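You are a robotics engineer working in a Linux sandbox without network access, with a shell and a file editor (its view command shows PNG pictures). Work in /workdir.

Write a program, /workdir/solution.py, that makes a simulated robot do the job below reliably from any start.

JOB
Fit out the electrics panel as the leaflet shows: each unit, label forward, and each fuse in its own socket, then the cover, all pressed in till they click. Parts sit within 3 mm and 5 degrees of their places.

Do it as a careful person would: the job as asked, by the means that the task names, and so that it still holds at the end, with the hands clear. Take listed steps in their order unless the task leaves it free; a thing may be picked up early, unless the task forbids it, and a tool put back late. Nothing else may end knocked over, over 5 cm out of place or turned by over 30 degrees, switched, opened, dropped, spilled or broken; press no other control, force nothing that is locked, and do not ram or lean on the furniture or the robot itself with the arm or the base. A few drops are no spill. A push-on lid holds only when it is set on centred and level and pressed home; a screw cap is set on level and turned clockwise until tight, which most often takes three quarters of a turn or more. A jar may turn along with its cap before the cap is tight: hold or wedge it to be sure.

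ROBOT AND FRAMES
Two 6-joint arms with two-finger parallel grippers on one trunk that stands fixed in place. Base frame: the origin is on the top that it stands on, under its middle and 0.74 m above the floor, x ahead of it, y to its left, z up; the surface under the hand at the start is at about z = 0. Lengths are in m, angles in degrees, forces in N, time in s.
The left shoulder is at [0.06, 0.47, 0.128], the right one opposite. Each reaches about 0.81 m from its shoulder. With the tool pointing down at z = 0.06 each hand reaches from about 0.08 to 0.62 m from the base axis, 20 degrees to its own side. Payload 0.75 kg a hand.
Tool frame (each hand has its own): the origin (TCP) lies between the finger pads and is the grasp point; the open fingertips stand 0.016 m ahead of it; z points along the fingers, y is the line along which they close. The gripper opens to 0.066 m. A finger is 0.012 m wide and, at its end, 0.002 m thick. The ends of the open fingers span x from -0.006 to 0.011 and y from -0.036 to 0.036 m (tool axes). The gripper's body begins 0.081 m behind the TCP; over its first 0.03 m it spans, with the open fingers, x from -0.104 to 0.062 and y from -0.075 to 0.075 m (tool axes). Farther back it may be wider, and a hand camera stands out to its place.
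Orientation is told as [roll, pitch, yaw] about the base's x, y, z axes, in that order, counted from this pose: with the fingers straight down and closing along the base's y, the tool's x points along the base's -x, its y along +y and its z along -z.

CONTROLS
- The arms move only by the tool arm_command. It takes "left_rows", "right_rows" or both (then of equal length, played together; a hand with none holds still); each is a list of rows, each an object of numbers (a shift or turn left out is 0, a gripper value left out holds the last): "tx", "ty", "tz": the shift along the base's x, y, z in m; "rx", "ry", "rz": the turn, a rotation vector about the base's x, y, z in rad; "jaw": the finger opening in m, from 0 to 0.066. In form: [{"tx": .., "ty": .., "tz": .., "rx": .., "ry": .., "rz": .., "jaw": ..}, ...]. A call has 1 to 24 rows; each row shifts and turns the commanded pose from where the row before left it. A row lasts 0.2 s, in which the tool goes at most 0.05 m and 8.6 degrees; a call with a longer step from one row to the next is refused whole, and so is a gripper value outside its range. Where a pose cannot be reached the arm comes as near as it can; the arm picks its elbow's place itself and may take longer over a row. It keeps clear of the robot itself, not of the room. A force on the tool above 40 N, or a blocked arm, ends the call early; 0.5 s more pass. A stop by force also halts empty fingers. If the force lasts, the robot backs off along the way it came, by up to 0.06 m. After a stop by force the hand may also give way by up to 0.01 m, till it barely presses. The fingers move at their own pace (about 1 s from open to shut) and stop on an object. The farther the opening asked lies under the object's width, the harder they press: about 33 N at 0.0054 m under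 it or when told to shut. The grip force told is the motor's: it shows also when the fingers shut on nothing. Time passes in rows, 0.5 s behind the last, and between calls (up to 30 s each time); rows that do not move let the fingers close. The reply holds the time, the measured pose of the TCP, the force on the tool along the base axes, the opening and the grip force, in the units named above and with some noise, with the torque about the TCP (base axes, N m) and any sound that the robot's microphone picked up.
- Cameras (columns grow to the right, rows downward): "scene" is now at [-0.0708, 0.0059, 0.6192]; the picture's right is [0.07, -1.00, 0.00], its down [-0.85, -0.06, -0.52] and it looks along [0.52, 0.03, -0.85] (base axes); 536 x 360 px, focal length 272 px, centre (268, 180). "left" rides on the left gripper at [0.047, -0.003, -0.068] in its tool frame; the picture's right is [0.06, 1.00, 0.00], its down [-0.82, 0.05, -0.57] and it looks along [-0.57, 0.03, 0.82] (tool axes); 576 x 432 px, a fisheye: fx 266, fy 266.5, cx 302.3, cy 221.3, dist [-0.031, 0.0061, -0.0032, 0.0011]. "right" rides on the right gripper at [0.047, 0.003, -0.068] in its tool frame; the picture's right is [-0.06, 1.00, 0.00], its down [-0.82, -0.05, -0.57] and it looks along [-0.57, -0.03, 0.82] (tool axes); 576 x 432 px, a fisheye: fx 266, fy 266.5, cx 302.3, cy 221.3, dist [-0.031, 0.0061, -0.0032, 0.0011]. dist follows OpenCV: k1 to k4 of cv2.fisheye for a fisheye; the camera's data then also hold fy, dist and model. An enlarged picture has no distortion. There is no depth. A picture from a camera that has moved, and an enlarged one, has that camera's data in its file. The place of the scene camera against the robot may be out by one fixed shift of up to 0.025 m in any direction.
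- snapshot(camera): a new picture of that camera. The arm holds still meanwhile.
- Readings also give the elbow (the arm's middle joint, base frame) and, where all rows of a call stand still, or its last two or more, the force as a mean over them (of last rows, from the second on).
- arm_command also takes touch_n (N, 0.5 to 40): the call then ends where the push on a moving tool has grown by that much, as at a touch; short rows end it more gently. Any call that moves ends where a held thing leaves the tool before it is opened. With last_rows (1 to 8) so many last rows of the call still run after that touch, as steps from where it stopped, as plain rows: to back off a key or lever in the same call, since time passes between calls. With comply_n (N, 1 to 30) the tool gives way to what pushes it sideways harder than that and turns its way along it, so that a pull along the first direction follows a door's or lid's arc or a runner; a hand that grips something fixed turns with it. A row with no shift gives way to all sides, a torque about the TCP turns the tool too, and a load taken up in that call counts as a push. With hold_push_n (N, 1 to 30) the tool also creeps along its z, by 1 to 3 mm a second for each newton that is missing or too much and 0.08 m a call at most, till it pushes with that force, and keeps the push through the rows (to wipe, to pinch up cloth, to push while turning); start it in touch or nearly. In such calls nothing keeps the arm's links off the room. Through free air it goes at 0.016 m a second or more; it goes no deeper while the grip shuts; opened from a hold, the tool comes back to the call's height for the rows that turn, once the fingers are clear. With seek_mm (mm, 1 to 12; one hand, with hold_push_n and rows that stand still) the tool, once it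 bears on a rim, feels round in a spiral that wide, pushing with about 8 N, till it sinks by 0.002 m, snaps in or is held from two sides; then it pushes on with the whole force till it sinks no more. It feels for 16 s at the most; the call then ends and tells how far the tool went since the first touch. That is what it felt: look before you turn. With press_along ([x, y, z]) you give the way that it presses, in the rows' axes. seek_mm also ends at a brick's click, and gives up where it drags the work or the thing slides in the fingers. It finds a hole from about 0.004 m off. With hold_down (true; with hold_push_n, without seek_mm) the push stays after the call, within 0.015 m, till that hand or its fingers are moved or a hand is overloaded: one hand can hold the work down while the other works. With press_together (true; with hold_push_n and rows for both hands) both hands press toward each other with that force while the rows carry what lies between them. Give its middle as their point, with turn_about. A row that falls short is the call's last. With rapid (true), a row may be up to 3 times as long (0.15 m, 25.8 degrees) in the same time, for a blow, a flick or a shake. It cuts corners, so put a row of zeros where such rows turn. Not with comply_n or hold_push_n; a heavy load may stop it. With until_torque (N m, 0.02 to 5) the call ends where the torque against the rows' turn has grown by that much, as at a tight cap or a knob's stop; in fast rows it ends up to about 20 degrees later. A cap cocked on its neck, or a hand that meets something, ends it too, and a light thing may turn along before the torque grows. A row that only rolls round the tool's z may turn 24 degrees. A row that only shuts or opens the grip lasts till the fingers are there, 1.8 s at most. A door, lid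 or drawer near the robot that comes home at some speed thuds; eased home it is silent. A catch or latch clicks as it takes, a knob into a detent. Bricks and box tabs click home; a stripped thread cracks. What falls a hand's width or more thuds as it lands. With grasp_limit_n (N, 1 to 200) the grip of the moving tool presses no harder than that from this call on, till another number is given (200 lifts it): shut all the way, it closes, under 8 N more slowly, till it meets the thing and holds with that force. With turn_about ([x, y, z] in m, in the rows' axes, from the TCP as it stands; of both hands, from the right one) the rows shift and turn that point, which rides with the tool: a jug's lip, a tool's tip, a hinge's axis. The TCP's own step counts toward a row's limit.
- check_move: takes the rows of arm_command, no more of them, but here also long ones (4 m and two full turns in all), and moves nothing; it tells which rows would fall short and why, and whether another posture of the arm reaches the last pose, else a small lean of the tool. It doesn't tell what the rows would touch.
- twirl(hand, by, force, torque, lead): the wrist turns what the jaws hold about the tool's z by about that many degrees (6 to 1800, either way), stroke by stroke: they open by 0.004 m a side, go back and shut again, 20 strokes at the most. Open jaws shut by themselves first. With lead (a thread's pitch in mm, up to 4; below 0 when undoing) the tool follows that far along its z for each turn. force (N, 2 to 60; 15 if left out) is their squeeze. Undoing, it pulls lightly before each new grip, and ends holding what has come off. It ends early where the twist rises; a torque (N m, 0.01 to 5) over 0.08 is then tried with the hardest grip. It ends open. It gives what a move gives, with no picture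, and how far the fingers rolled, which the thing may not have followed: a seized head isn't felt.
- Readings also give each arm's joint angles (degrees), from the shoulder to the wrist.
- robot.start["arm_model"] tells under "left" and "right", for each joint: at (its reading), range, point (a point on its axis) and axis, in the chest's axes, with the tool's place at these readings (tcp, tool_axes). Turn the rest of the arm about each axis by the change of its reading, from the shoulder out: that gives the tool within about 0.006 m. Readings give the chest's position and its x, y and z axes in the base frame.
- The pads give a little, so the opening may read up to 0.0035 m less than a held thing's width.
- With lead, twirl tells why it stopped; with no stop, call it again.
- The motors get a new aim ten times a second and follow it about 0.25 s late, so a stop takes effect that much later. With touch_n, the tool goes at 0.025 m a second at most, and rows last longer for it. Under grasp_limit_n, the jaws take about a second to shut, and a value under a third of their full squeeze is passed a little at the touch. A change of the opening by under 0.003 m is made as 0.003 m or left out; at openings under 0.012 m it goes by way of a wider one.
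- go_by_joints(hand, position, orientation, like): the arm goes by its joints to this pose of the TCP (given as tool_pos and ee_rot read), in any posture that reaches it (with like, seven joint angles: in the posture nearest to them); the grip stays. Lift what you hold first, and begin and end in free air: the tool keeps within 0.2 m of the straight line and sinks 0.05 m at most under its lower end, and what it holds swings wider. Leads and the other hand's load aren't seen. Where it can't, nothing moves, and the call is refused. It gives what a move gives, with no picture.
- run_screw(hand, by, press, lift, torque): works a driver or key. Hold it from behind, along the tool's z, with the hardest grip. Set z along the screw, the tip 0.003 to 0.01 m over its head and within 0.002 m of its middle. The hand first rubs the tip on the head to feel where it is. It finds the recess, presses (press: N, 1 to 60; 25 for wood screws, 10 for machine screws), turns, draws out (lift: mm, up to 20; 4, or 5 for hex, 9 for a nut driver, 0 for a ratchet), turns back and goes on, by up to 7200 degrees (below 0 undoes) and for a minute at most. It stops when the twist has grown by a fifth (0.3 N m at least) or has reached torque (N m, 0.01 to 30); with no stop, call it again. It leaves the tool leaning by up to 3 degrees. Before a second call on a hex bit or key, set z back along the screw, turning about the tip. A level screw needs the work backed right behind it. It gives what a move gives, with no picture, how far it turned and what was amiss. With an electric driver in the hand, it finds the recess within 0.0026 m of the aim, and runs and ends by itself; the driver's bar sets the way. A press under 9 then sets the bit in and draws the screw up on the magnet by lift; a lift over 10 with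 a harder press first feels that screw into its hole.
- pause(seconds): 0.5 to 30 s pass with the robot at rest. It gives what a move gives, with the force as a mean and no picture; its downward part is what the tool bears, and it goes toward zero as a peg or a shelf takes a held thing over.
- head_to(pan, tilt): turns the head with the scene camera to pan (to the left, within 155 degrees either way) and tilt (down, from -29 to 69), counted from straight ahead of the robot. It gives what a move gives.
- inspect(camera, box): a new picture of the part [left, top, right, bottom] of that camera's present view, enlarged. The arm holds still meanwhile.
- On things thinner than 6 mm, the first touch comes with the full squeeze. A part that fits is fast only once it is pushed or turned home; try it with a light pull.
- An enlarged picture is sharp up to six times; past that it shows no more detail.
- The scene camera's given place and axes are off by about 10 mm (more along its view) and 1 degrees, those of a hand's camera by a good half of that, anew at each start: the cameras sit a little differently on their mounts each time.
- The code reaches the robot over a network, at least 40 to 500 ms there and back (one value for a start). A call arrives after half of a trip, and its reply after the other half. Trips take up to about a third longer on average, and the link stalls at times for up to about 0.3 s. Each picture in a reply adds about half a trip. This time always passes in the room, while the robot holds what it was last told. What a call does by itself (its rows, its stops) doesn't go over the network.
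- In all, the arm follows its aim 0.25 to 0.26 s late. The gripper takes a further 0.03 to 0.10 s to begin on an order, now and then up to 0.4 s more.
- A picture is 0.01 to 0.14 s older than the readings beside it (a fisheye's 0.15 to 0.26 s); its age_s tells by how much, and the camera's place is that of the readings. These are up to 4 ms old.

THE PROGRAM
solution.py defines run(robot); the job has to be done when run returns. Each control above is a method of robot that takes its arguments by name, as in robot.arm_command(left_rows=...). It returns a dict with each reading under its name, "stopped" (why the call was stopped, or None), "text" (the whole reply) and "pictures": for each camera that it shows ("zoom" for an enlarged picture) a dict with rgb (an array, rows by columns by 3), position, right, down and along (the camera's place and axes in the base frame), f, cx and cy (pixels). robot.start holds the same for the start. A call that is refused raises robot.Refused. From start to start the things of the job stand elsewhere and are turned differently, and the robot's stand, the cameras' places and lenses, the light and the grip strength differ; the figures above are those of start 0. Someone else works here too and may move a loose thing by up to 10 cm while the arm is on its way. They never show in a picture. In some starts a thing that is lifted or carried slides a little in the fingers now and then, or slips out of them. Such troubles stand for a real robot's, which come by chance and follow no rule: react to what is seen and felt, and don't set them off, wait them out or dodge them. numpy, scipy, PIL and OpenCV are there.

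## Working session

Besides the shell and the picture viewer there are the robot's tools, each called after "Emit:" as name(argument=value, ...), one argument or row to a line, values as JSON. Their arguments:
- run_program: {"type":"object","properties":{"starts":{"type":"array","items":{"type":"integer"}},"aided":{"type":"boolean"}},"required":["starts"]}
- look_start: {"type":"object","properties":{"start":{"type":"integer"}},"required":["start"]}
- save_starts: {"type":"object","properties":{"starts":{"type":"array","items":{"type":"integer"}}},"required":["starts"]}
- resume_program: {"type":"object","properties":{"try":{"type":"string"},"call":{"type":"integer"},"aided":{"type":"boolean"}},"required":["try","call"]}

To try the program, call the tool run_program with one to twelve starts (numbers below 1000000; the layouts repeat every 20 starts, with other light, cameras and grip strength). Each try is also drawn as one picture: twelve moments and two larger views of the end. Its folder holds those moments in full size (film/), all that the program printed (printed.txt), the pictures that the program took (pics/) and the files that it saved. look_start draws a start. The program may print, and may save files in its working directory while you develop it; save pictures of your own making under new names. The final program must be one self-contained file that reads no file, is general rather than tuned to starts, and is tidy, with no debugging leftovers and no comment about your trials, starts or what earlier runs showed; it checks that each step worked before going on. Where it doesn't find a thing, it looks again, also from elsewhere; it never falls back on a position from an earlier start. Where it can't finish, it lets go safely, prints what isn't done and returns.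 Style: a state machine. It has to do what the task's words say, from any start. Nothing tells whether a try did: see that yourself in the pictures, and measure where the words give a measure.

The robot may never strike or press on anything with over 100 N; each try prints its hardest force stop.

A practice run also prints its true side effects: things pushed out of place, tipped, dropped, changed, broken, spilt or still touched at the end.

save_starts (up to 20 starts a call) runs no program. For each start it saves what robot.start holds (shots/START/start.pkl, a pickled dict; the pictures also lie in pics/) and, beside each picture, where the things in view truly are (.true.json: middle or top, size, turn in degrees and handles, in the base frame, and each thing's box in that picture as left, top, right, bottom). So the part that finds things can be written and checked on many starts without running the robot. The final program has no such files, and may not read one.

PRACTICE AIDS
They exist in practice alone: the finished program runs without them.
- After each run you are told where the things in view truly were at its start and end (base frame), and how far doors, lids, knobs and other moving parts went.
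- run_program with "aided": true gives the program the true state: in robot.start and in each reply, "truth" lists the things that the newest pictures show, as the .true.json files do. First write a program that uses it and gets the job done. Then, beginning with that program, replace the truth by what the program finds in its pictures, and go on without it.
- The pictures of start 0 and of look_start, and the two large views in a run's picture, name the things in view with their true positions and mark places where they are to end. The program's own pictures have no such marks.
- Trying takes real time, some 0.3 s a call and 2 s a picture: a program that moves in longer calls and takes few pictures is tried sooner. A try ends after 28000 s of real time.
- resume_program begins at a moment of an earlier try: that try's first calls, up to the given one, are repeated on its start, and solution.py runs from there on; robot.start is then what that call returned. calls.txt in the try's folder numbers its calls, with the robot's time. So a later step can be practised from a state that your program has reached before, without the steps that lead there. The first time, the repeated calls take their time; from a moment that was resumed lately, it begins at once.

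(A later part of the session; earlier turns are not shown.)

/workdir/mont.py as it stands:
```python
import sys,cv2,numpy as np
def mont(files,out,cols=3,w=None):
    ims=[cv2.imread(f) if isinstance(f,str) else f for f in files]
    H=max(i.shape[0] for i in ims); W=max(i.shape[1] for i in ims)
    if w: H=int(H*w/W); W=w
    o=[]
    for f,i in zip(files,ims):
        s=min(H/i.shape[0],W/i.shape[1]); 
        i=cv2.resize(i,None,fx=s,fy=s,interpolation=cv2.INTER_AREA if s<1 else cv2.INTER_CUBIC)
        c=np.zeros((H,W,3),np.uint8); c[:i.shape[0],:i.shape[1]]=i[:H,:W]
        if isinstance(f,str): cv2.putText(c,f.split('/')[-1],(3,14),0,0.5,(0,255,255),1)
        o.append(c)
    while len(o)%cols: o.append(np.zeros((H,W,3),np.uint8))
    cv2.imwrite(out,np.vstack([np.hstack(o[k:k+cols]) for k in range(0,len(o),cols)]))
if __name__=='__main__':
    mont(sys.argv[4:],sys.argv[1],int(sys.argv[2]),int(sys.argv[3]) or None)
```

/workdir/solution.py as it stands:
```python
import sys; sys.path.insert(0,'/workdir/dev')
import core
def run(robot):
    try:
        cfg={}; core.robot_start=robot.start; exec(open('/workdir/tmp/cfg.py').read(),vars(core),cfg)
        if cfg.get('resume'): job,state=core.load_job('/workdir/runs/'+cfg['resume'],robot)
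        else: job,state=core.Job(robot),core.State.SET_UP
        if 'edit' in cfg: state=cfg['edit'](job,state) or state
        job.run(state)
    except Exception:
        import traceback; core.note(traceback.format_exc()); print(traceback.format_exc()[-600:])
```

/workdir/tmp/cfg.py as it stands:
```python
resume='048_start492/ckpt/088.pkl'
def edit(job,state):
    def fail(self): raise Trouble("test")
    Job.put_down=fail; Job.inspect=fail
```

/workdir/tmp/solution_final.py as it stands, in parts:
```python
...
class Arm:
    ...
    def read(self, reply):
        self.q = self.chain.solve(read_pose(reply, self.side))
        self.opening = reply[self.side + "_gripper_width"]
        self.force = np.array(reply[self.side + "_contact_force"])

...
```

Emit:
resume_program(
  try="048_start492",
  call=88,
  aided=true,
)

```text
start 492: the program ran to its end; ended at 188 s after 5 calls; force stops 0; side effects: none; picture: runs/050_start492/film.png
truly, at the start (base frame, m): ignition unit middle [0.197, -0.294, 0.026], turned -46.0 degrees; voltage regulator middle [0.42, -0.051, 0.026], turned -138.0 degrees; starter relay middle [0.422, 0.086, 0.028], turned -56.0 degrees; flasher relay middle [0.385, -0.173, 0.029], turned -106.0 degrees; red fuse middle [0.214, -0.16, 0.029], turned -90.0 degrees; blue fuse middle [0.279, 0.165, 0.029], turned -90.0 degrees; yellow fuse middle [0.214, -0.205, 0.029], turned -90.0 degrees; fuse cover middle [0.19, 0.25, 0.026], turned -126.0 degrees; electrics panel middle [0.295, 0.0, 0.034], turned -90.0 degrees; electrics board middle [0.294, 0.0, 0.014], turned -90.0 degrees; electrics leaflet middle [0.578, 0.026, 0.133], turned -90.0 degrees
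truly, at the end (base frame, m): ignition unit middle [0.186, -0.01, 0.042], turned 123.0 degrees; voltage regulator middle [0.42, -0.051, 0.026], turned -138.0 degrees; starter relay middle [0.422, 0.086, 0.028], turned -56.0 degrees; flasher relay middle [0.385, -0.173, 0.029], turned -106.0 degrees; red fuse middle [0.214, -0.16, 0.029], turned -90.0 degrees; yellow fuse middle [0.214, -0.205, 0.029], turned -90.0 degrees; fuse cover middle [0.19, 0.25, 0.026], turned -126.0 degrees
inspect: test
inspect: test
inspect: test
inspect: test
put_down: test
put_down: test
put_down: test
put_down: test
put_down: test
put_down: test
put_down: test
put_down: test
put_down: test
put_down: test
put_down: test
put_down: test
Not done: ignition unit, voltage regulator, starter relay, flasher relay, red fuse, blue fuse, yellow fuse, fuse cover
```

```bash
cd /workdir; : > tmp/cfg.py; rm -rf tmp/src_051; cp -r src tmp/src_051; python dev/build.py solution.py; cp solution.py tmp/solution_051.py; awk 'length>130' solution.py | wc -l; grep -n "note\|import" solution.py | head -20; python -c "import ast,sys; ast.parse(open('solution.py').read())"; python -m pyflakes solution.py 2>&1 | head; diff tmp/solution_final.py solution.py; df -h /workdir | tail -1
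```

```text
unused def set_up; unused def choose; unused def find; unused def search; unused def pick; unused def drag; unused def inspect; unused def hand_over; unused def press; unused def put_down; unused def recover; unused def let_go; unused def finish; 2313 lines
0
6:import collections
7:import copy
8:import enum
9:import functools
10:import itertools
11:import re
13:import cv2
14:import numpy as np
15:from scipy.optimize import least_squares
16:from scipy.sparse import csr_matrix
17:from scipy.spatial import ConvexHull
18:from scipy.spatial.distance import cdist
19:from scipy.spatial.transform import Rotation
python3.13: No module named pyflakes
1299c1299,1304
<             self.rig.call("arm_command", **{rows: [{"tz": -0.002}] * 8}, touch_n=2)
---
>             self.sink(0.016, 2)
>         self.forget_aim()
> 
>     def sink(self, depth, touch):
>         """Goes down by a depth at most, till the push on the tool has grown by touch (N)."""
>         self.rig.call("arm_command", **{self.side + "_rows": [{"tz": -depth / 8}] * 8}, touch_n=touch)
1420a1426,1427
>         if score < 0.8:
>             raise Trouble(f"the {arm.side} camera doesn't find the fingers")
1732c1739
<                            "RECOVER FINISH DONE")
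---
>                            "RECOVER LET_GO FINISH DONE")
1754c1761
<             except (Trouble, self.rig.robot.Refused) as trouble:
---
>             except (Trouble, np.linalg.LinAlgError, self.rig.robot.Refused) as trouble:
1758c1765,1768
<                 state = State.RECOVER if self.attempts < 2 * ATTEMPTS else State.DONE
---
>                 if self.attempts < 2 * ATTEMPTS:
>                     state = State.RECOVER
>                 else:
>                     state = State.DONE if state in (State.LET_GO, State.FINISH) else State.LET_GO
2286a2297,2304
> 
>     def let_go(self):
>         """The last resort: lowers what is still held till it touches, and frees it."""
>         arm = self.holder
>         if arm:
>             arm.sink(np.clip(apply(arm.tool() @ arm.held, self.part.shape.corners)[:, 2].min(), 0.001, 0.38), 8)
>             self.withdraw(arm, OPEN)
>         return State.FINISH
/dev/vda        252G   18G   64G  22% /
```

Emit:
run_program(
  starts=[500,501,502,503,504,505,506],
)

```text
start 500: the program ran to its end; ended at 865 s after 475 calls; force stops 0; side effects: none; picture: runs/051_start500/film.png
truly, at the start (base frame, m): ignition unit middle [0.422, -0.261, 0.026], turned 123.0 degrees; voltage regulator middle [0.215, -0.098, 0.026], turned 97.0 degrees; starter relay middle [0.207, 0.067, 0.028], turned -159.0 degrees; flasher relay middle [0.282, -0.262, 0.029], turned 155.0 degrees; red fuse middle [0.264, -0.16, 0.029], turned -90.0 degrees; blue fuse middle [0.329, 0.165, 0.029], turned -90.0 degrees; yellow fuse middle [0.264, -0.205, 0.029], turned -90.0 degrees; fuse cover middle [0.241, 0.252, 0.026], turned -76.0 degrees; electrics panel middle [0.345, 0.0, 0.034], turned -90.0 degrees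; electrics board middle [0.344, 0.0, 0.014], turned -90.0 degrees; electrics leaflet middle [0.611, -0.107, 0.133], turned -90.0 degrees
truly, at the end (base frame, m): ignition unit middle [0.374, 0.062, 0.069], turned -90.0 degrees; voltage regulator middle [0.374, -0.014, 0.067], turned -90.0 degrees; starter relay middle [0.374, -0.074, 0.061], turned -90.0 degrees; flasher relay middle [0.318, 0.068, 0.063], turned -90.0 degrees; red fuse middle [0.323, -0.01, 0.055], turned -90.0 degrees; blue fuse middle [0.322, -0.036, 0.055], turned -90.0 degrees; yellow fuse middle [0.323, -0.062, 0.055], turned -90.0 degrees; fuse cover middle [0.322, -0.036, 0.057], turned -90.0 degrees
pick: the right arm was stopped: stopped in row 7 (right hand): the held thing left the tool; the commanded pose is now the measured one
insert: the starter relay has slid in the fingers
All parts are in.

start 501: the program ran to its end; ended at 858 s after 443 calls; force stops 0; side effects: none; picture: runs/051_start501/film.png
truly, at the start (base frame, m): ignition unit middle [0.269, -0.163, 0.026], turned 40.0 degrees; voltage regulator middle [0.271, 0.228, 0.026], turned -6.0 degrees; starter relay middle [0.325, 0.268, 0.028], turned 20.0 degrees; flasher relay middle [0.135, -0.121, 0.029], turned -76.0 degrees; red fuse middle [0.164, -0.16, 0.029], turned -90.0 degrees; blue fuse middle [0.229, 0.165, 0.029], turned -90.0 degrees; yellow fuse middle [0.164, -0.205, 0.029], turned -90.0 degrees; fuse cover middle [0.133, -0.028, 0.026], turned 92.0 degrees; electrics panel middle [0.245, 0.0, 0.034], turned -90.0 degrees; electrics board middle [0.244, 0.0, 0.014], turned -90.0 degrees; electrics leaflet middle [0.514, -0.059, 0.133], turned -91.0 degrees
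truly, at the end (base frame, m): ignition unit middle [0.274, 0.062, 0.069], turned -90.0 degrees; voltage regulator middle [0.274, -0.014, 0.067], turned -90.0 degrees; starter relay middle [0.274, -0.074, 0.061], turned -90.0 degrees; flasher relay middle [0.218, 0.068, 0.063], turned -90.0 degrees; red fuse middle [0.223, -0.01, 0.055], turned -90.0 degrees; blue fuse middle [0.223, -0.036, 0.055], turned -90.0 degrees; yellow fuse middle [0.223, -0.062, 0.055], turned -90.0 degrees; fuse cover middle [0.222, -0.036, 0.057], turned 90.0 degrees
All parts are in.

start 502: the program ran to its end; ended at 814 s after 468 calls; force stops 0; side effects: none; picture: runs/051_start502/film.png
truly, at the start (base frame, m): ignition unit middle [0.172, -0.153, 0.026], turned -92.0 degrees; voltage regulator middle [0.356, 0.313, 0.021], turned 1.0 degrees; starter relay middle [0.333, 0.227, 0.028], turned 97.0 degrees; flasher relay middle [0.376, -0.289, 0.029], turned 14.0 degrees; red fuse middle [0.214, -0.16, 0.029], turned -90.0 degrees; blue fuse middle [0.279, 0.165, 0.029], turned -90.0 degrees; yellow fuse middle [0.214, -0.205, 0.029], turned -90.0 degrees; fuse cover middle [0.149, 0.148, 0.025], turned 170.0 degrees; electrics panel middle [0.295, 0.0, 0.034], turned -90.0 degrees; electrics board middle [0.294, 0.0, 0.014], turned -90.0 degrees; electrics leaflet middle [0.564, 0.001, 0.133], turned -90.0 degrees
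truly, at the end (base frame, m): ignition unit middle [0.324, 0.062, 0.069], turned -90.0 degrees; voltage regulator middle [0.324, -0.014, 0.067], turned -90.0 degrees; starter relay middle [0.324, -0.074, 0.061], turned -90.0 degrees; flasher relay middle [0.268, 0.068, 0.063], turned -90.0 degrees; red fuse middle [0.273, -0.01, 0.055], turned -90.0 degrees; blue fuse middle [0.273, -0.036, 0.055], turned -90.0 degrees; yellow fuse middle [0.273, -0.062, 0.055], turned -90.0 degrees; fuse cover middle [0.272, -0.036, 0.057], turned 90.0 degrees
pick: the starter relay isn't where it seemed to be
All parts are in.

start 503: the program ran to its end; ended at 796 s after 463 calls; force stops 0; side effects: none; picture: runs/051_start503/film.png
truly, at the start (base frame, m): ignition unit middle [0.305, -0.298, 0.026], turned -119.0 degrees; voltage regulator middle [0.424, 0.124, 0.026], turned -180.0 degrees; starter relay middle [0.419, 0.045, 0.028], turned -125.0 degrees; flasher relay middle [0.451, -0.124, 0.015], turned 1.0 degrees; red fuse middle [0.214, -0.16, 0.029], turned -90.0 degrees; blue fuse middle [0.279, 0.165, 0.029], turned -90.0 degrees; yellow fuse middle [0.214, -0.205, 0.029], turned -90.0 degrees; fuse cover middle [0.376, 0.292, 0.026], turned -86.0 degrees; electrics panel middle [0.295, 0.0, 0.034], turned -90.0 degrees; electrics board middle [0.294, 0.0, 0.014], turned -90.0 degrees; electrics leaflet middle [0.564, 0.0, 0.133], turned -90.0 degrees
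truly, at the end (base frame, m): ignition unit middle [0.324, 0.062, 0.069], turned -90.0 degrees; voltage regulator middle [0.324, -0.014, 0.067], turned -90.0 degrees; starter relay middle [0.324, -0.074, 0.061], turned -90.0 degrees; flasher relay middle [0.268, 0.068, 0.063], turned -90.0 degrees; red fuse middle [0.273, -0.01, 0.055], turned -90.0 degrees; blue fuse middle [0.273, -0.036, 0.055], turned -90.0 degrees; yellow fuse middle [0.273, -0.062, 0.055], turned -90.0 degrees; fuse cover middle [0.272, -0.036, 0.057], turned -90.0 degrees
insert: the flasher relay has slid in the fingers
All parts are in.

start 504: the program ran to its end; ended at 726 s after 445 calls; force stops 0; side effects: none; picture: runs/051_start504/film.png
truly, at the start (base frame, m): ignition unit middle [0.274, -0.224, 0.042], turned 123.0 degrees; voltage regulator middle [0.417, 0.062, 0.026], turned -163.0 degrees; starter relay middle [0.283, 0.329, 0.014], turned 145.0 degrees; flasher relay middle [0.186, -0.055, 0.029], turned 171.0 degrees; red fuse middle [0.214, -0.16, 0.029], turned -90.0 degrees; blue fuse middle [0.279, 0.165, 0.029], turned -90.0 degrees; yellow fuse middle [0.214, -0.205, 0.029], turned -90.0 degrees; fuse cover middle [0.156, 0.197, 0.026], turned -107.0 degrees; electrics panel middle [0.295, 0.0, 0.034], turned -90.0 degrees; electrics board middle [0.294, 0.0, 0.014], turned -90.0 degrees; electrics leaflet middle [0.577, 0.026, 0.133], turned -90.0 degrees
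truly, at the end (base frame, m): ignition unit middle [0.324, 0.062, 0.069], turned -89.0 degrees; voltage regulator middle [0.324, -0.014, 0.067], turned -90.0 degrees; starter relay middle [0.324, -0.074, 0.061], turned -90.0 degrees; flasher relay middle [0.268, 0.068, 0.063], turned -90.0 degrees; red fuse middle [0.273, -0.01, 0.055], turned -90.0 degrees; blue fuse middle [0.273, -0.036, 0.055], turned -90.0 degrees; yellow fuse middle [0.272, -0.062, 0.055], turned -90.0 degrees; fuse cover middle [0.272, -0.036, 0.057], turned -90.0 degrees
insert: the ignition unit has slid in the fingers
All parts are in.

start 505: the program ran to its end; ended at 833 s after 449 calls; force stops 0; side effects: none; picture: runs/051_start505/film.png
truly, at the start (base frame, m): ignition unit middle [0.153, -0.186, 0.026], turned 128.0 degrees; voltage regulator middle [0.257, 0.226, 0.04], turned -170.0 degrees; starter relay middle [0.342, 0.256, 0.028], turned 160.0 degrees; flasher relay middle [0.413, -0.209, 0.029], turned -38.0 degrees; red fuse middle [0.214, -0.16, 0.029], turned -90.0 degrees; blue fuse middle [0.279, 0.165, 0.029], turned -90.0 degrees; yellow fuse middle [0.214, -0.205, 0.029], turned -90.0 degrees; fuse cover middle [0.14, -0.049, 0.022], turned -106.0 degrees; electrics panel middle [0.295, 0.0, 0.034], turned -90.0 degrees; electrics board middle [0.294, 0.0, 0.014], turned -90.0 degrees; electrics leaflet middle [0.574, -0.051, 0.133], turned -91.0 degrees
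truly, at the end (base frame, m): ignition unit middle [0.324, 0.062, 0.069], turned -90.0 degrees; voltage regulator middle [0.324, -0.014, 0.067], turned -90.0 degrees; starter relay middle [0.324, -0.074, 0.061], turned -90.0 degrees; flasher relay middle [0.268, 0.068, 0.063], turned -90.0 degrees; red fuse middle [0.273, -0.01, 0.055], turned -90.0 degrees; blue fuse middle [0.273, -0.036, 0.055], turned -90.0 degrees; yellow fuse middle [0.272, -0.062, 0.055], turned -90.0 degrees; fuse cover middle [0.272, -0.036, 0.057], turned -90.0 degrees
All parts are in.

start 506: the program ran to its end; ended at 894 s after 524 calls; force stops 0; side effects: none; picture: runs/051_start506/film.png
truly, at the start (base frame, m): ignition unit middle [0.454, -0.201, 0.026], turned 178.0 degrees; voltage regulator middle [0.418, 0.313, 0.021], turned -73.0 degrees; starter relay middle [0.456, 0.238, 0.028], turned 54.0 degrees; flasher relay middle [0.447, -0.279, 0.029], turned 78.0 degrees; red fuse middle [0.264, -0.16, 0.029], turned -90.0 degrees; blue fuse middle [0.329, 0.165, 0.029], turned -90.0 degrees; yellow fuse middle [0.264, -0.205, 0.029], turned -90.0 degrees; fuse cover middle [0.249, 0.278, 0.026], turned 135.0 degrees; electrics panel middle [0.345, 0.0, 0.034], turned -90.0 degrees; electrics board middle [0.344, 0.0, 0.014], turned -90.0 degrees; electrics leaflet middle [0.621, 0.064, 0.133], turned -92.0 degrees
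truly, at the end (base frame, m): ignition unit middle [0.374, 0.062, 0.069], turned -90.0 degrees; voltage regulator middle [0.374, -0.014, 0.067], turned -90.0 degrees; starter relay middle [0.374, -0.074, 0.061], turned -90.0 degrees; flasher relay middle [0.318, 0.068, 0.063], turned -90.0 degrees; red fuse middle [0.323, -0.01, 0.055], turned -90.0 degrees; blue fuse middle [0.322, -0.036, 0.055], turned -89.0 degrees; yellow fuse middle [0.323, -0.062, 0.055], turned -89.0 degrees; fuse cover middle [0.322, -0.036, 0.057], turned 90.0 degrees
pick: the left arm was stopped: stopped in row 6 (left hand): the held thing left the tool; the commanded pose is now the measured one
hand_over: the left arm was stopped: stopped in row 11 (left hand): the held thing left the tool; the commanded pose is now the measured one
All parts are in.
```

View /workdir/runs/051_start506/film.png

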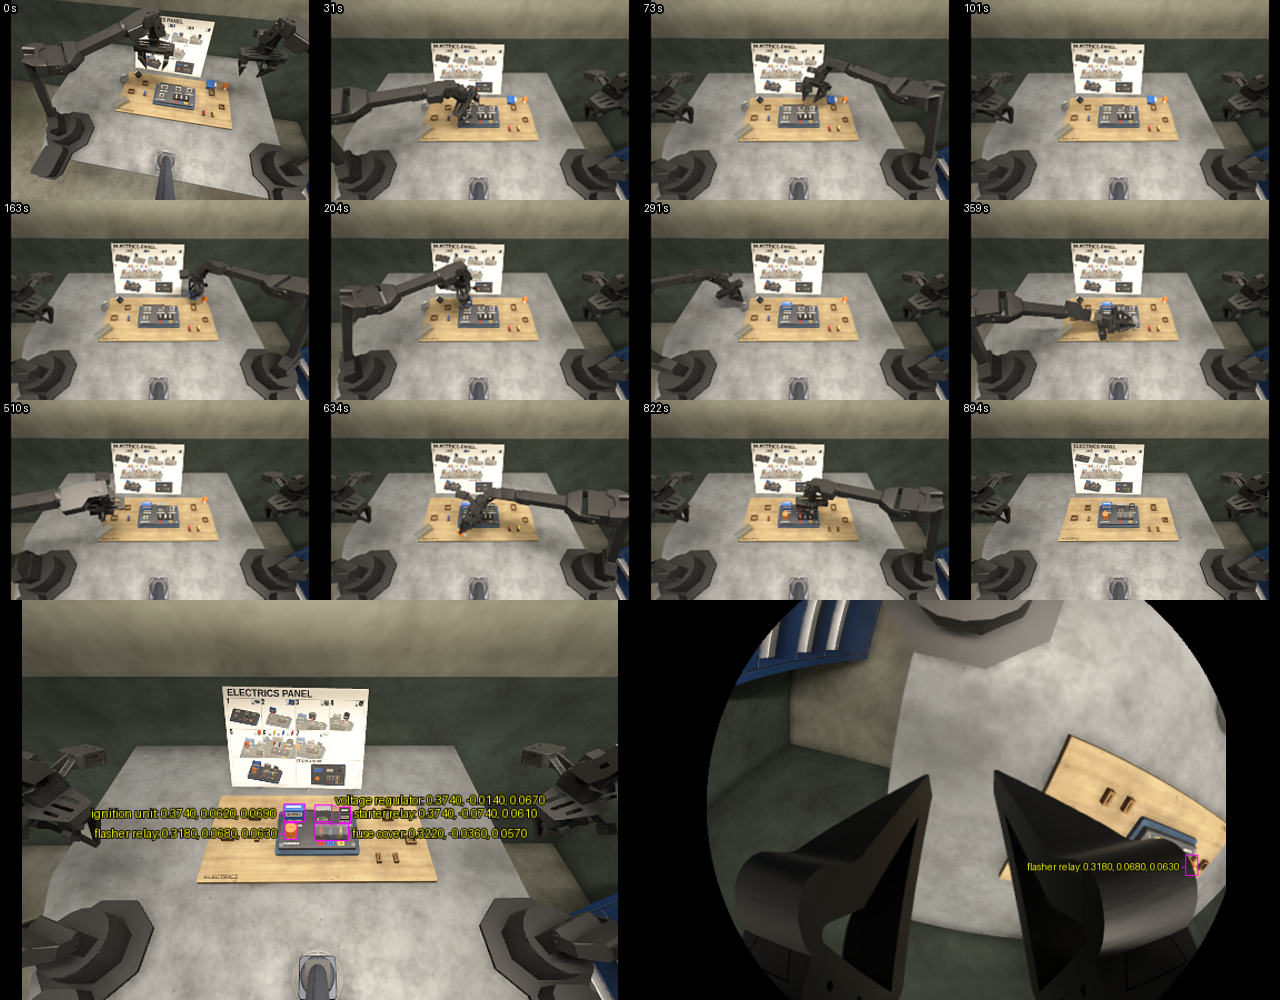

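Emit:
run_program(
  starts=[507,508,509,510,511,512,513],
)

```text
start 507: the program ran to its end; ended at 761 s after 458 calls; force stops 0; side effects: none; picture: runs/052_start507/film.png
truly, at the start (base frame, m): ignition unit middle [0.436, -0.005, 0.026], turned -88.0 degrees; voltage regulator middle [0.144, -0.013, 0.022], turned 156.0 degrees; starter relay middle [0.377, 0.224, 0.028], turned 64.0 degrees; flasher relay middle [0.416, -0.135, 0.029], turned -171.0 degrees; red fuse middle [0.214, -0.16, 0.029], turned -90.0 degrees; blue fuse middle [0.279, 0.165, 0.029], turned -90.0 degrees; yellow fuse middle [0.214, -0.205, 0.029], turned -90.0 degrees; fuse cover middle [0.396, 0.275, 0.026], turned -180.0 degrees; electrics panel middle [0.295, 0.0, 0.034], turned -90.0 degrees; electrics board middle [0.294, 0.0, 0.014], turned -90.0 degrees; electrics leaflet middle [0.564, 0.0, 0.133], turned -90.0 degrees
truly, at the end (base frame, m): ignition unit middle [0.324, 0.062, 0.069], turned -90.0 degrees; voltage regulator middle [0.324, -0.014, 0.067], turned -90.0 degrees; starter relay middle [0.324, -0.074, 0.061], turned -90.0 degrees; flasher relay middle [0.268, 0.068, 0.063], turned -90.0 degrees; red fuse middle [0.273, -0.01, 0.055], turned -90.0 degrees; blue fuse middle [0.273, -0.036, 0.055], turned -90.0 degrees; yellow fuse middle [0.272, -0.062, 0.055], turned -90.0 degrees; fuse cover middle [0.272, -0.036, 0.057], turned -90.0 degrees
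All parts are in.

start 508: the program ran to its end; ended at 767 s after 455 calls; force stops 0; side effects: none; picture: runs/052_start508/film.png
truly, at the start (base frame, m): ignition unit middle [0.212, -0.278, 0.026], turned 102.0 degrees; voltage regulator middle [0.402, 0.138, 0.026], turned 158.0 degrees; starter relay middle [0.168, 0.005, 0.028], turned 42.0 degrees; flasher relay middle [0.445, -0.056, 0.024], turned 25.0 degrees; red fuse middle [0.214, -0.16, 0.029], turned -90.0 degrees; blue fuse middle [0.279, 0.165, 0.029], turned -90.0 degrees; yellow fuse middle [0.214, -0.205, 0.029], turned -90.0 degrees; fuse cover middle [0.215, 0.176, 0.026], turned -46.0 degrees
truly, at the end (base frame, m): ignition unit middle [0.324, 0.062, 0.069], turned -90.0 degrees; voltage regulator middle [0.324, -0.014, 0.067], turned -90.0 degrees; starter relay middle [0.324, -0.074, 0.061], turned -90.0 degrees; flasher relay middle [0.268, 0.068, 0.063], turned -91.0 degrees; red fuse middle [0.273, -0.01, 0.055], turned -90.0 degrees; blue fuse middle [0.272, -0.036, 0.055], turned -90.0 degrees; yellow fuse middle [0.273, -0.062, 0.055], turned -90.0 degrees; fuse cover middle [0.272, -0.036, 0.057], turned -90.0 degrees
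All parts are in.

start 509: the program ran to its end; ended at 1256 s after 749 calls; force stops 0; side effects: none; picture: runs/052_start509/film.png
truly, at the start (base frame, m): ignition unit middle [0.317, -0.274, 0.026], turned 54.0 degrees; voltage regulator middle [0.265, 0.318, 0.02], turned -83.0 degrees; starter relay middle [0.46, 0.026, 0.014], turned -22.0 degrees; flasher relay middle [0.276, -0.198, 0.029], turned 163.0 degrees; red fuse middle [0.214, -0.16, 0.029], turned -90.0 degrees; blue fuse middle [0.279, 0.165, 0.029], turned -90.0 degrees; yellow fuse middle [0.214, -0.205, 0.029], turned -90.0 degrees; fuse cover middle [0.412, 0.214, 0.026], turned -67.0 degrees; electrics panel middle [0.295, 0.0, 0.034], turned -90.0 degrees; electrics board middle [0.294, 0.0, 0.014], turned -90.0 degrees; electrics leaflet middle [0.579, -0.006, 0.133], turned -89.0 degrees
truly, at the end (base frame, m): ignition unit middle [0.324, 0.062, 0.069], turned -90.0 degrees; voltage regulator middle [0.324, -0.014, 0.067], turned -90.0 degrees; starter relay middle [0.324, -0.074, 0.061], turned -90.0 degrees; flasher relay middle [0.052, 0.011, 0.015], turned 152.0 degrees; red fuse middle [0.273, -0.01, 0.055], turned -90.0 degrees; blue fuse middle [0.273, -0.036, 0.055], turned -90.0 degrees; yellow fuse middle [0.273, -0.062, 0.055], turned -89.0 degrees; fuse cover middle [0.272, -0.036, 0.057], turned -90.0 degrees
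pick: the flasher relay isn't where it was
hand_over: the right arm was stopped: stopped in row 9 (right hand): the held thing left the tool; the commanded pose is now the measured one
drag: the flasher relay is out of reach
drag: the flasher relay is out of reach
search: the flasher relay isn't in sight
search: the flasher relay isn't in sight
drag: the flasher relay is out of reach
drag: the flasher relay is out of reach
search: the flasher relay isn't in sight
search: the flasher relay isn't in sight
Not done: flasher relay

start 510: the program ran to its end; ended at 889 s after 474 calls; force stops 0; side effects: none; picture: runs/052_start510/film.png
truly, at the start (base frame, m): ignition unit middle [0.138, -0.026, 0.022], turned -62.0 degrees; voltage regulator middle [0.415, 0.257, 0.026], turned 94.0 degrees; starter relay middle [0.294, 0.287, 0.028], turned 89.0 degrees; flasher relay middle [0.395, -0.116, 0.029], turned -85.0 degrees; red fuse middle [0.214, -0.16, 0.029], turned -90.0 degrees; blue fuse middle [0.279, 0.165, 0.029], turned -90.0 degrees; yellow fuse middle [0.214, -0.205, 0.029], turned -90.0 degrees; fuse cover middle [0.145, 0.189, 0.024], turned 51.0 degrees; electrics panel middle [0.295, 0.0, 0.034], turned -90.0 degrees; electrics board middle [0.294, 0.0, 0.014], turned -90.0 degrees; electrics leaflet middle [0.572, -0.016, 0.133], turned -87.0 degrees
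truly, at the end (base frame, m): ignition unit middle [0.324, 0.062, 0.069], turned -90.0 degrees; voltage regulator middle [0.324, -0.014, 0.067], turned -90.0 degrees; starter relay middle [0.324, -0.074, 0.061], turned -90.0 degrees; flasher relay middle [0.268, 0.068, 0.063], turned -90.0 degrees; red fuse middle [0.273, -0.01, 0.055], turned -90.0 degrees; blue fuse middle [0.273, -0.036, 0.055], turned -90.0 degrees; yellow fuse middle [0.273, -0.062, 0.055], turned -90.0 degrees; fuse cover middle [0.272, -0.036, 0.057], turned 90.0 degrees
pick: the ignition unit isn't where it was
insert: the ignition unit has slid in the fingers
All parts are in.

start 511: the program ran to its end; ended at 1436 s after 828 calls; force stops 0; side effects: loom flasher on the floor; picture: runs/052_start511/film.png
truly, at the start (base frame, m): ignition unit middle [0.411, 0.093, 0.026], turned 100.0 degrees; voltage regulator middle [0.284, 0.308, 0.023], turned -179.0 degrees; starter relay middle [0.471, 0.213, 0.014], turned -8.0 degrees; flasher relay middle [0.304, -0.228, 0.029], turned 47.0 degrees; red fuse middle [0.214, -0.16, 0.029], turned -90.0 degrees; blue fuse middle [0.279, 0.165, 0.029], turned -90.0 degrees; yellow fuse middle [0.214, -0.205, 0.029], turned -90.0 degrees; fuse cover middle [0.112, 0.074, 0.017], turned 76.0 degrees; electrics panel middle [0.295, 0.0, 0.034], turned -90.0 degrees; electrics board middle [0.294, 0.0, 0.014], turned -90.0 degrees; electrics leaflet middle [0.566, -0.019, 0.133], turned -90.0 degrees
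truly, at the end (base frame, m): ignition unit middle [0.324, 0.062, 0.069], turned -90.0 degrees; voltage regulator middle [0.324, -0.014, 0.067], turned -90.0 degrees; starter relay middle [0.324, -0.074, 0.061], turned -90.0 degrees; flasher relay middle [0.206, -0.675, -0.725], turned 76.0 degrees; red fuse middle [0.273, -0.01, 0.055], turned -90.0 degrees; blue fuse middle [0.273, -0.036, 0.055], turned -90.0 degrees; yellow fuse middle [0.273, -0.062, 0.055], turned -90.0 degrees; fuse cover middle [0.272, -0.036, 0.057], turned 90.0 degrees
pick: the voltage regulator isn't where it seemed to be
inspect: the key of the flasher relay doesn't show
inspect: the key of the flasher relay doesn't show
inspect: the key of the flasher relay doesn't show
inspect: the key of the flasher relay doesn't show
search: the flasher relay isn't in sight
search: the flasher relay isn't in sight
search: the flasher relay isn't in sight
search: the flasher relay isn't in sight
search: the flasher relay isn't in sight
Not done: flasher relay

start 512: the program ran to its end; ended at 681 s after 437 calls; force stops 0; side effects: none; picture: runs/052_start512/film.png
truly, at the start (base frame, m): ignition unit middle [0.197, -0.294, 0.026], turned -47.0 degrees; voltage regulator middle [0.42, -0.051, 0.026], turned -138.0 degrees; starter relay middle [0.422, 0.086, 0.028], turned -56.0 degrees; flasher relay middle [0.385, -0.173, 0.029], turned -106.0 degrees; red fuse middle [0.214, -0.16, 0.029], turned -90.0 degrees; blue fuse middle [0.279, 0.165, 0.029], turned -90.0 degrees; yellow fuse middle [0.214, -0.205, 0.029], turned -90.0 degrees; fuse cover middle [0.19, 0.25, 0.026], turned -126.0 degrees; electrics panel middle [0.295, 0.0, 0.034], turned -90.0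 degrees; electrics board middle [0.294, 0.0, 0.014], turned -90.0 degrees
truly, at the end (base frame, m): ignition unit middle [0.324, 0.062, 0.069], turned -90.0 degrees; voltage regulator middle [0.324, -0.014, 0.067], turned -90.0 degrees; starter relay middle [0.324, -0.074, 0.061], turned -90.0 degrees; flasher relay middle [0.268, 0.068, 0.063], turned -90.0 degrees; red fuse middle [0.273, -0.01, 0.055], turned -90.0 degrees; blue fuse middle [0.273, -0.036, 0.055], turned -90.0 degrees; yellow fuse middle [0.272, -0.062, 0.055], turned -90.0 degrees; fuse cover middle [0.272, -0.036, 0.057], turned -90.0 degrees
All parts are in.

start 513: the program ran to its end; ended at 707 s after 465 calls; force stops 0; side effects: none; picture: runs/052_start513/film.png
truly, at the start (base frame, m): ignition unit middle [0.417, -0.025, 0.026], turned 124.0 degrees; voltage regulator middle [0.351, 0.31, 0.023], turned -171.0 degrees; starter relay middle [0.118, -0.01, 0.014], turned 173.0 degrees; flasher relay middle [0.397, -0.286, 0.029], turned 75.0 degrees; red fuse middle [0.214, -0.16, 0.029], turned -90.0 degrees; blue fuse middle [0.279, 0.165, 0.029], turned -90.0 degrees; yellow fuse middle [0.214, -0.205, 0.029], turned -90.0 degrees; fuse cover middle [0.268, 0.316, 0.023], turned 59.0 degrees; electrics panel middle [0.295, 0.0, 0.034], turned -90.0 degrees; electrics board middle [0.294, 0.0, 0.014], turned -90.0 degrees; electrics leaflet middle [0.571, 0.01, 0.133], turned -88.0 degrees
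truly, at the end (base frame, m): ignition unit middle [0.324, 0.062, 0.069], turned -90.0 degrees; voltage regulator middle [0.324, -0.014, 0.067], turned -90.0 degrees; starter relay middle [0.324, -0.074, 0.061], turned -90.0 degrees; flasher relay middle [0.268, 0.068, 0.063], turned -90.0 degrees; red fuse middle [0.272, -0.01, 0.055], turned -90.0 degrees; blue fuse middle [0.273, -0.036, 0.055], turned -89.0 degrees; yellow fuse middle [0.273, -0.062, 0.055], turned -90.0 degrees; fuse cover middle [0.272, -0.036, 0.057], turned 90.0 degrees
All parts are in.
```

View /workdir/runs/052_start509/film.png

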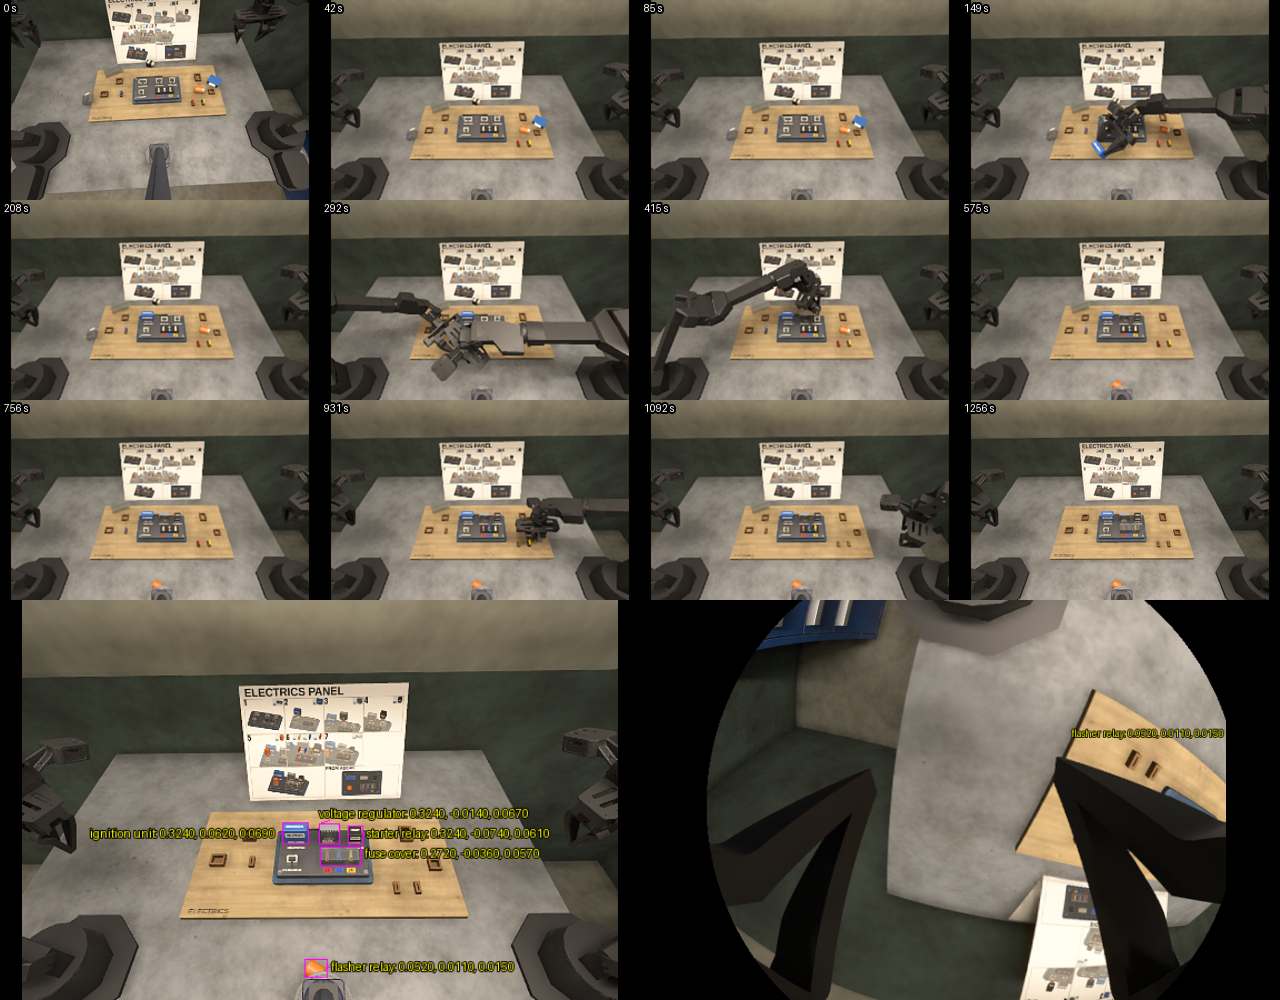

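View /workdir/runs/052_start511/film.png

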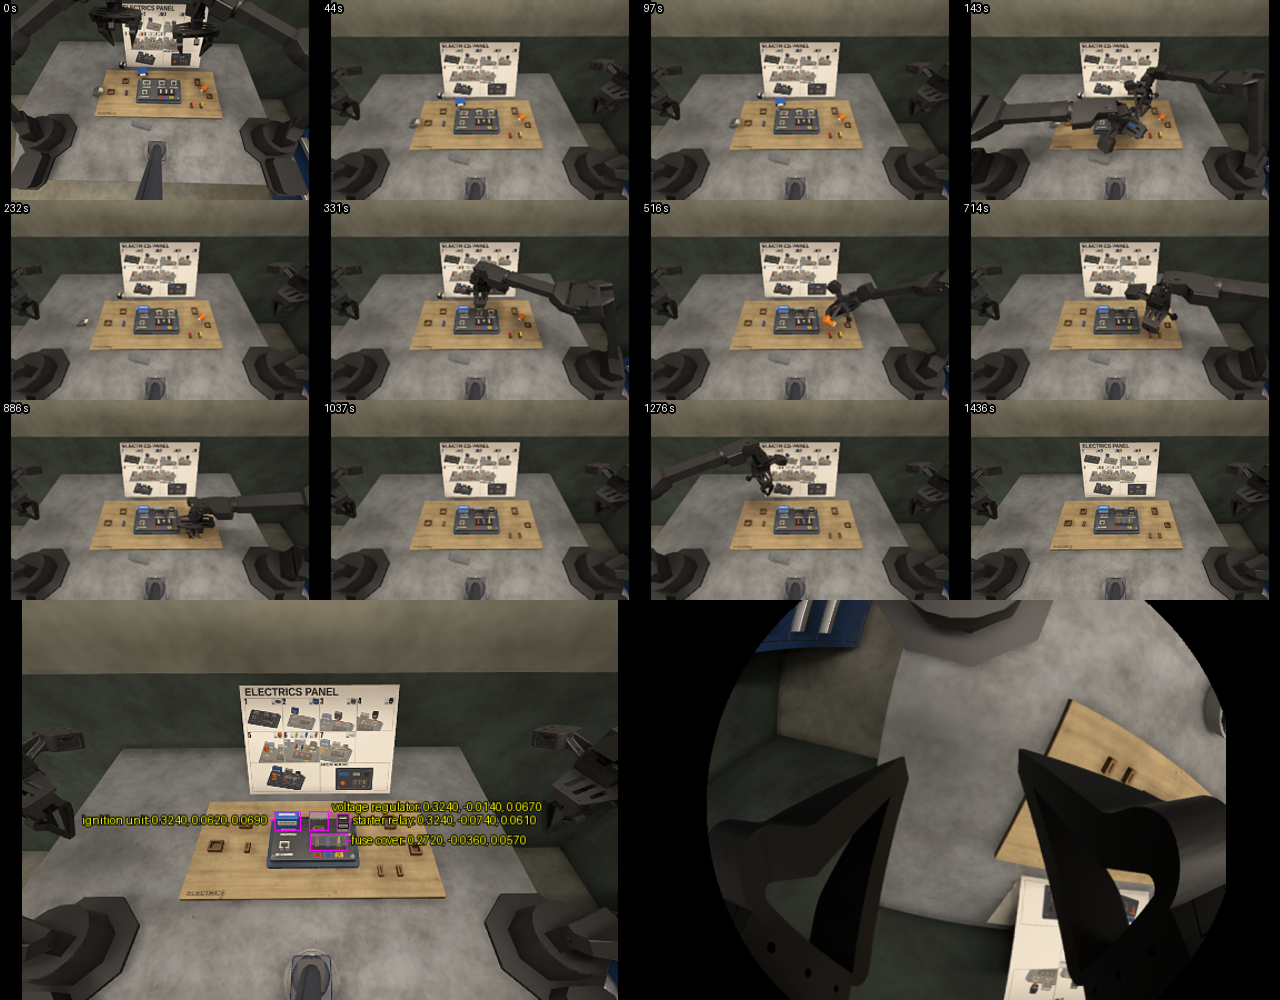

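```bash
cd /workdir; for s in 509 511; do echo $s; ls runs/052_start$s runs/052_start$s/pics | head -12 | tr '\n' ' '; echo; grep -v "arm_command" runs/052_start$s/calls.txt | awk '{printf "%s@%d ", $1,$2}' | cut -c1-1900; echo; done
```

```text
509
runs/052_start509: calls.txt film film.png pics printed.txt solution.py  runs/052_start509/pics: 000_left.json 000_left.png 000_right.json 
3@6 4@6 5@7 8@14 10@16 11@16 13@21 15@27 17@32 19@37 23@48 25@49 26@50 28@55 30@62 32@67 34@72 36@77 37@77 38@77 39@77 40@77 41@79 42@84 43@87 44@89 45@92 46@97 47@102 48@105 49@106 50@108 51@111 52@113 53@115 54@117 56@122 58@125 69@138 72@148 73@149 75@152 77@156 79@158 94@178 96@183 97@184 99@186 100@186 119@208 120@208 121@209 122@211 123@212 124@212 125@212 126@213 127@215 128@217 129@220 130@223 131@226 132@229 133@232 134@236 135@239 136@243 137@245 138@249 139@251 141@255 143@260 154@271 156@277 158@284 160@286 174@304 176@310 177@311 179@313 180@315 198@336 199@336 200@336 201@339 202@343 204@350 206@354 217@366 220@374 223@381 225@383 239@403 243@418 244@419 246@421 247@422 268@446 269@446 270@446 271@449 272@451 274@457 276@460 281@469 282@469 283@471 284@471 285@471 286@472 287@474 288@479 290@485 292@488 303@500 306@510 307@511 310@518 311@518 312@518 313@518 314@518 315@520 316@522 317@524 318@526 319@528 320@530 321@532 322@534 323@535 324@537 325@539 326@543 327@545 328@549 329@549 330@549 331@549 332@549 333@551 334@553 335@554 336@556 337@558 338@560 339@562 340@564 341@566 342@568 343@569 344@574 345@577 346@577 347@578 348@578 349@578 350@580 351@581 352@583 353@585 354@587 355@589 356@591 357@593 358@594 359@596 360@598 361@602 362@604 364@609 365@610 366@612 367@614 369@619 370@620 371@622 372@624 374@628 375@629 376@631 377@633 379@637 380@638 381@640 382@642 385@650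 386@651 387@653 388@655 390@659 391@660 392@662 393@664 395@669 396@670 397@672 398@674 400@678 401@679 402@681 403@683 405@688 406@688 407@688 408@688 409@688 410@690 411@692 412@694 413@695 414@697 415@699 416@701 417@703 418@704 419@706 420@709 421@712 423@717 424@718 425@721 426@722 428@728 429@729 430@731 431@732 433@737 434@738 435@740 436@742 438@746 439@747 440@749 441@751 444@759 445@760 446@762 447@764 449@769 450@769 451@771 452@773 454@778 455@779 456@781 457@783 459@787

511
runs/052_start511: calls.txt film film.png pics printed.txt solution.py  runs/052_start511/pics: 000_left.json 000_left.png 000_right.json 
3@8 4@8 5@9 8@15 10@17 11@18 13@23 15@29 17@34 19@39 23@49 25@51 26@52 28@57 30@63 32@68 34@73 36@77 37@77 38@77 39@77 40@77 41@79 42@83 43@85 44@88 45@91 46@96 47@101 48@104 49@106 50@108 51@110 53@117 55@121 66@132 68@138 70@142 72@144 86@164 89@175 90@175 92@177 93@178 118@205 119@205 120@205 122@217 124@224 125@224 126@225 127@225 128@225 129@226 130@228 131@231 132@234 133@237 134@240 135@243 136@246 137@249 138@252 139@255 141@265 143@268 154@280 157@289 159@295 161@297 178@320 181@331 182@332 184@334 185@336 204@357 205@358 206@358 208@368 210@372 221@383 224@393 226@398 228@400 241@419 243@424 244@425 246@426 247@427 269@451 270@451 271@451 273@460 275@464 286@475 289@483 290@484 292@487 293@488 297@503 298@504 302@519 303@520 306@530 309@542 310@543 312@546 313@547 315@550 316@551 318@555 319@556 322@566 325@577 326@578 328@581 329@582 331@586 332@586 334@590 335@591 338@601 341@612 342@613 344@618 345@619 347@623 348@624 350@628 351@628 357@645 358@646 359@646 360@646 361@646 362@648 363@650 364@652 365@653 366@655 367@657 368@659 369@660 370@662 371@664 372@666 374@674 375@675 376@677 377@679 379@683 380@684 381@686 382@688 384@692 385@693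 386@695 387@697 389@701 390@702 391@704 392@706 395@714 396@715 397@717 398@718 400@723 401@724 402@726 403@728 405@732 406@733 407@735 408@737 410@741 411@742 412@744 413@746 415@751 416@751 417@751 418@751 419@751 420@753 421@755 422@757 423@759 424@761 425@763 426@765 427@767 428@768 429@770 431@779 432@780 433@782 434@784 436@788 437@789 438@791 439@793 441@797 442@798 443@800 444@802 446@806 447@807 448@809 449@811 452@819 453@820 454@822 455@824 457@828 458@829 459@831 460@833 462@838 463@839 464@841 465@842 467@847 468@848 469@849 470@851 472@856 473@857 474@860 475@860 476@860 477@861 478@863 479@865 480@867 481@869 483@875 485@878 496@889 498@893 499@893 501@895 502@896 509@912 510@912 511@913 512@915 513@915 514
```

```bash
cd /workdir; ls runs/052_start511/pics | grep png | awk -F_ '$1>=270 && $1<=362' | tr '\n' ' '; cd runs/052_start511/pics; python /workdir/mont.py /workdir/tmp/m.png 5 300 $(ls *.png | awk -F_ '$1>=273 && $1<=324'); sed -n 270,362p ../calls.txt | awk '{printf "%s:%s:%s ", $1,$2,substr($4,1,3)}'
```

```text
279_zoom.png 281_zoom.png 282_zoom.png 284_zoom.png 285_zoom.png 308_zoom.png 309_zoom.png 310_zoom.png 313_zoom.png 315_zoom.png 326_zoom.png 329_zoom.png 330_zoom.png 333_zoom.png 334_zoom.png 338_zoom.png 339_zoom.png 344_zoom.png 345_zoom.png 348_zoom.png 351_zoom.png 352_zoom.png 355_zoom.png 356_zoom.png 358_zoom.png 359_zoom.png 361_zoom.png 362_zoom.png 270:451.3:ins 271:451.6:ins 272:460.7:arm 273:460.8:ins 274:464.2:arm 275:464.3:ins 276:465.9:arm 277:466.9:arm 278:467.6:arm 279:468.4:arm 280:469.1:arm 281:469.9:arm 282:471.2:arm 283:472.6:arm 284:473.3:arm 285:475.5:arm 286:475.5:ins 287:481.8:arm 288:483.7:arm 289:483.8:ins 290:484.5:ins 291:487.9:arm 292:487.9:ins 293:488.6:ins 294:495.2:arm 295:500.6:arm 296:503.7:arm 297:503.8:ins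 298:504.5:ins 299:511.1:arm 300:516.5:arm 301:519.8:arm 302:519.8:ins 303:520.6:ins 304:526.9:arm 305:530.8:arm 306:530.9:ins 307:538.2:arm 308:542.2:arm 309:542.2:ins 310:543.0:ins 311:546.4:arm 312:546.4:ins 313:547.1:ins 314:550.8:arm 315:550.8:ins 316:551.5:ins 317:555.6:arm 318:555.6:ins 319:556.3:ins 320:562.5:arm 321:566.2:arm 322:566.3:ins 323:573.6:arm 324:577.6:arm 325:577.6:ins 326:578.3:ins 327:581.5:arm 328:581.6:ins 329:582.3:ins 330:586.0:arm 331:586.1:ins 332:586.8:ins 333:590.8:arm 334:590.8:ins 335:591.5:ins 336:597.7:arm 337:601.5:arm 338:601.5:ins 339:608.8:arm 340:612.8:arm 341:612.8:ins 342:613.6:ins 343:618.5:arm 344:618.5:ins 345:619.2:ins 346:623.3:arm 347:623.4:ins 348:624.1:ins 349:627.9:arm 350:628.0:ins 351:628.7:ins 352:635.8:arm 353:639.1:arm 354:640.5:arm 355:642.8:arm 356:645.8:arm 357:645.9:ins 358:646.0:ins 359:646.0:ins 360:646.1:ins 361:646.2:ins 362:648.1:ins 
```

View /workdir/tmp/m.png

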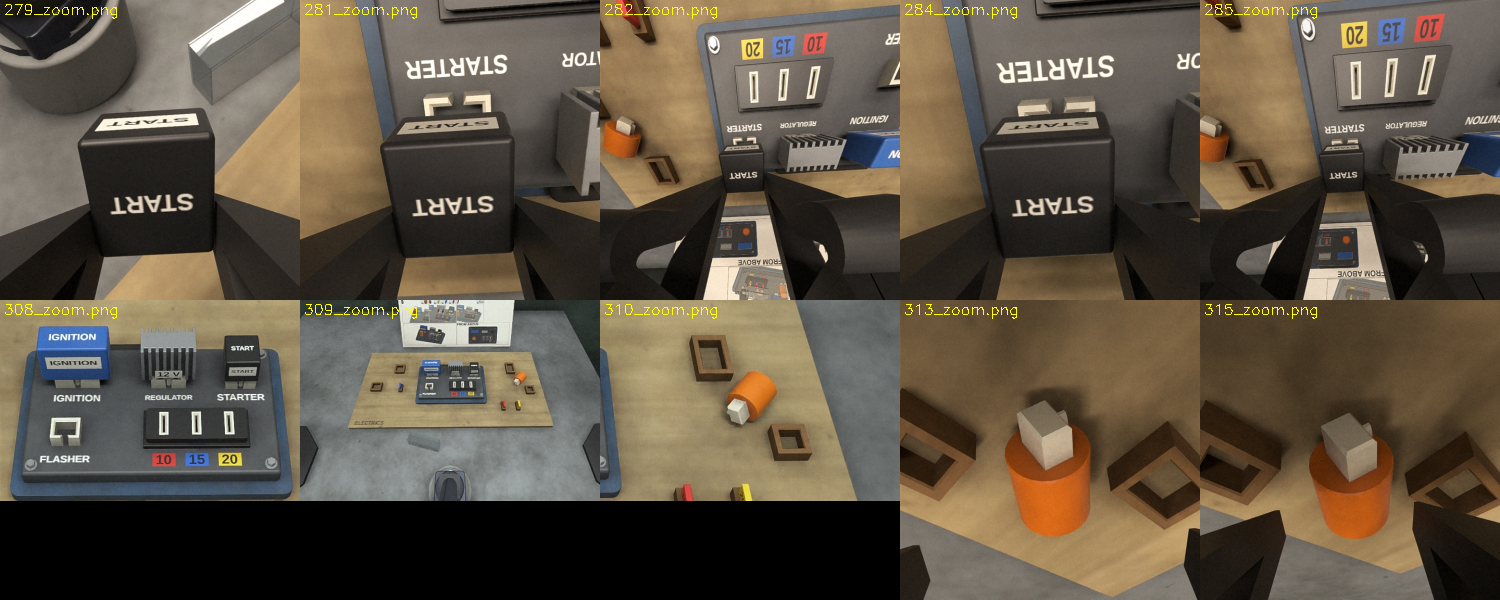

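```bash
cd /workdir/runs/052_start511/pics; ls | grep png | awk -F_ '$1>=326 && $1<=425' | tr '\n' ' ';  python /workdir/mont.py /workdir/tmp/m.png 6 260 $(ls *.png | awk -F_ '$1>=326 && $1<=378')
```

```text
326_zoom.png 329_zoom.png 330_zoom.png 333_zoom.png 334_zoom.png 338_zoom.png 339_zoom.png 344_zoom.png 345_zoom.png 348_zoom.png 351_zoom.png 352_zoom.png 355_zoom.png 356_zoom.png 358_zoom.png 359_zoom.png 361_zoom.png 362_zoom.png 365_zoom.png 369_zoom.png 370_zoom.png 372_zoom.png 373_zoom.png 375_zoom.png 376_zoom.png 378_zoom.png 379_zoom.png 382_zoom.png 386_zoom.png 387_zoom.png 389_zoom.png 390_zoom.png 392_zoom.png 393_zoom.png 395_zoom.png 396_zoom.png 403_zoom.png 404_zoom.png 405_zoom.png 406_zoom.png 407_zoom.png 408_zoom.png 409_zoom.png 410_zoom.png 411_zoom.png 412_zoom.png 413_zoom.png 414_zoom.png 415_zoom.png 416_zoom.png 417_zoom.png 418_zoom.png 420_zoom.png 421_zoom.png 422_zoom.png 424_zoom.png 
```

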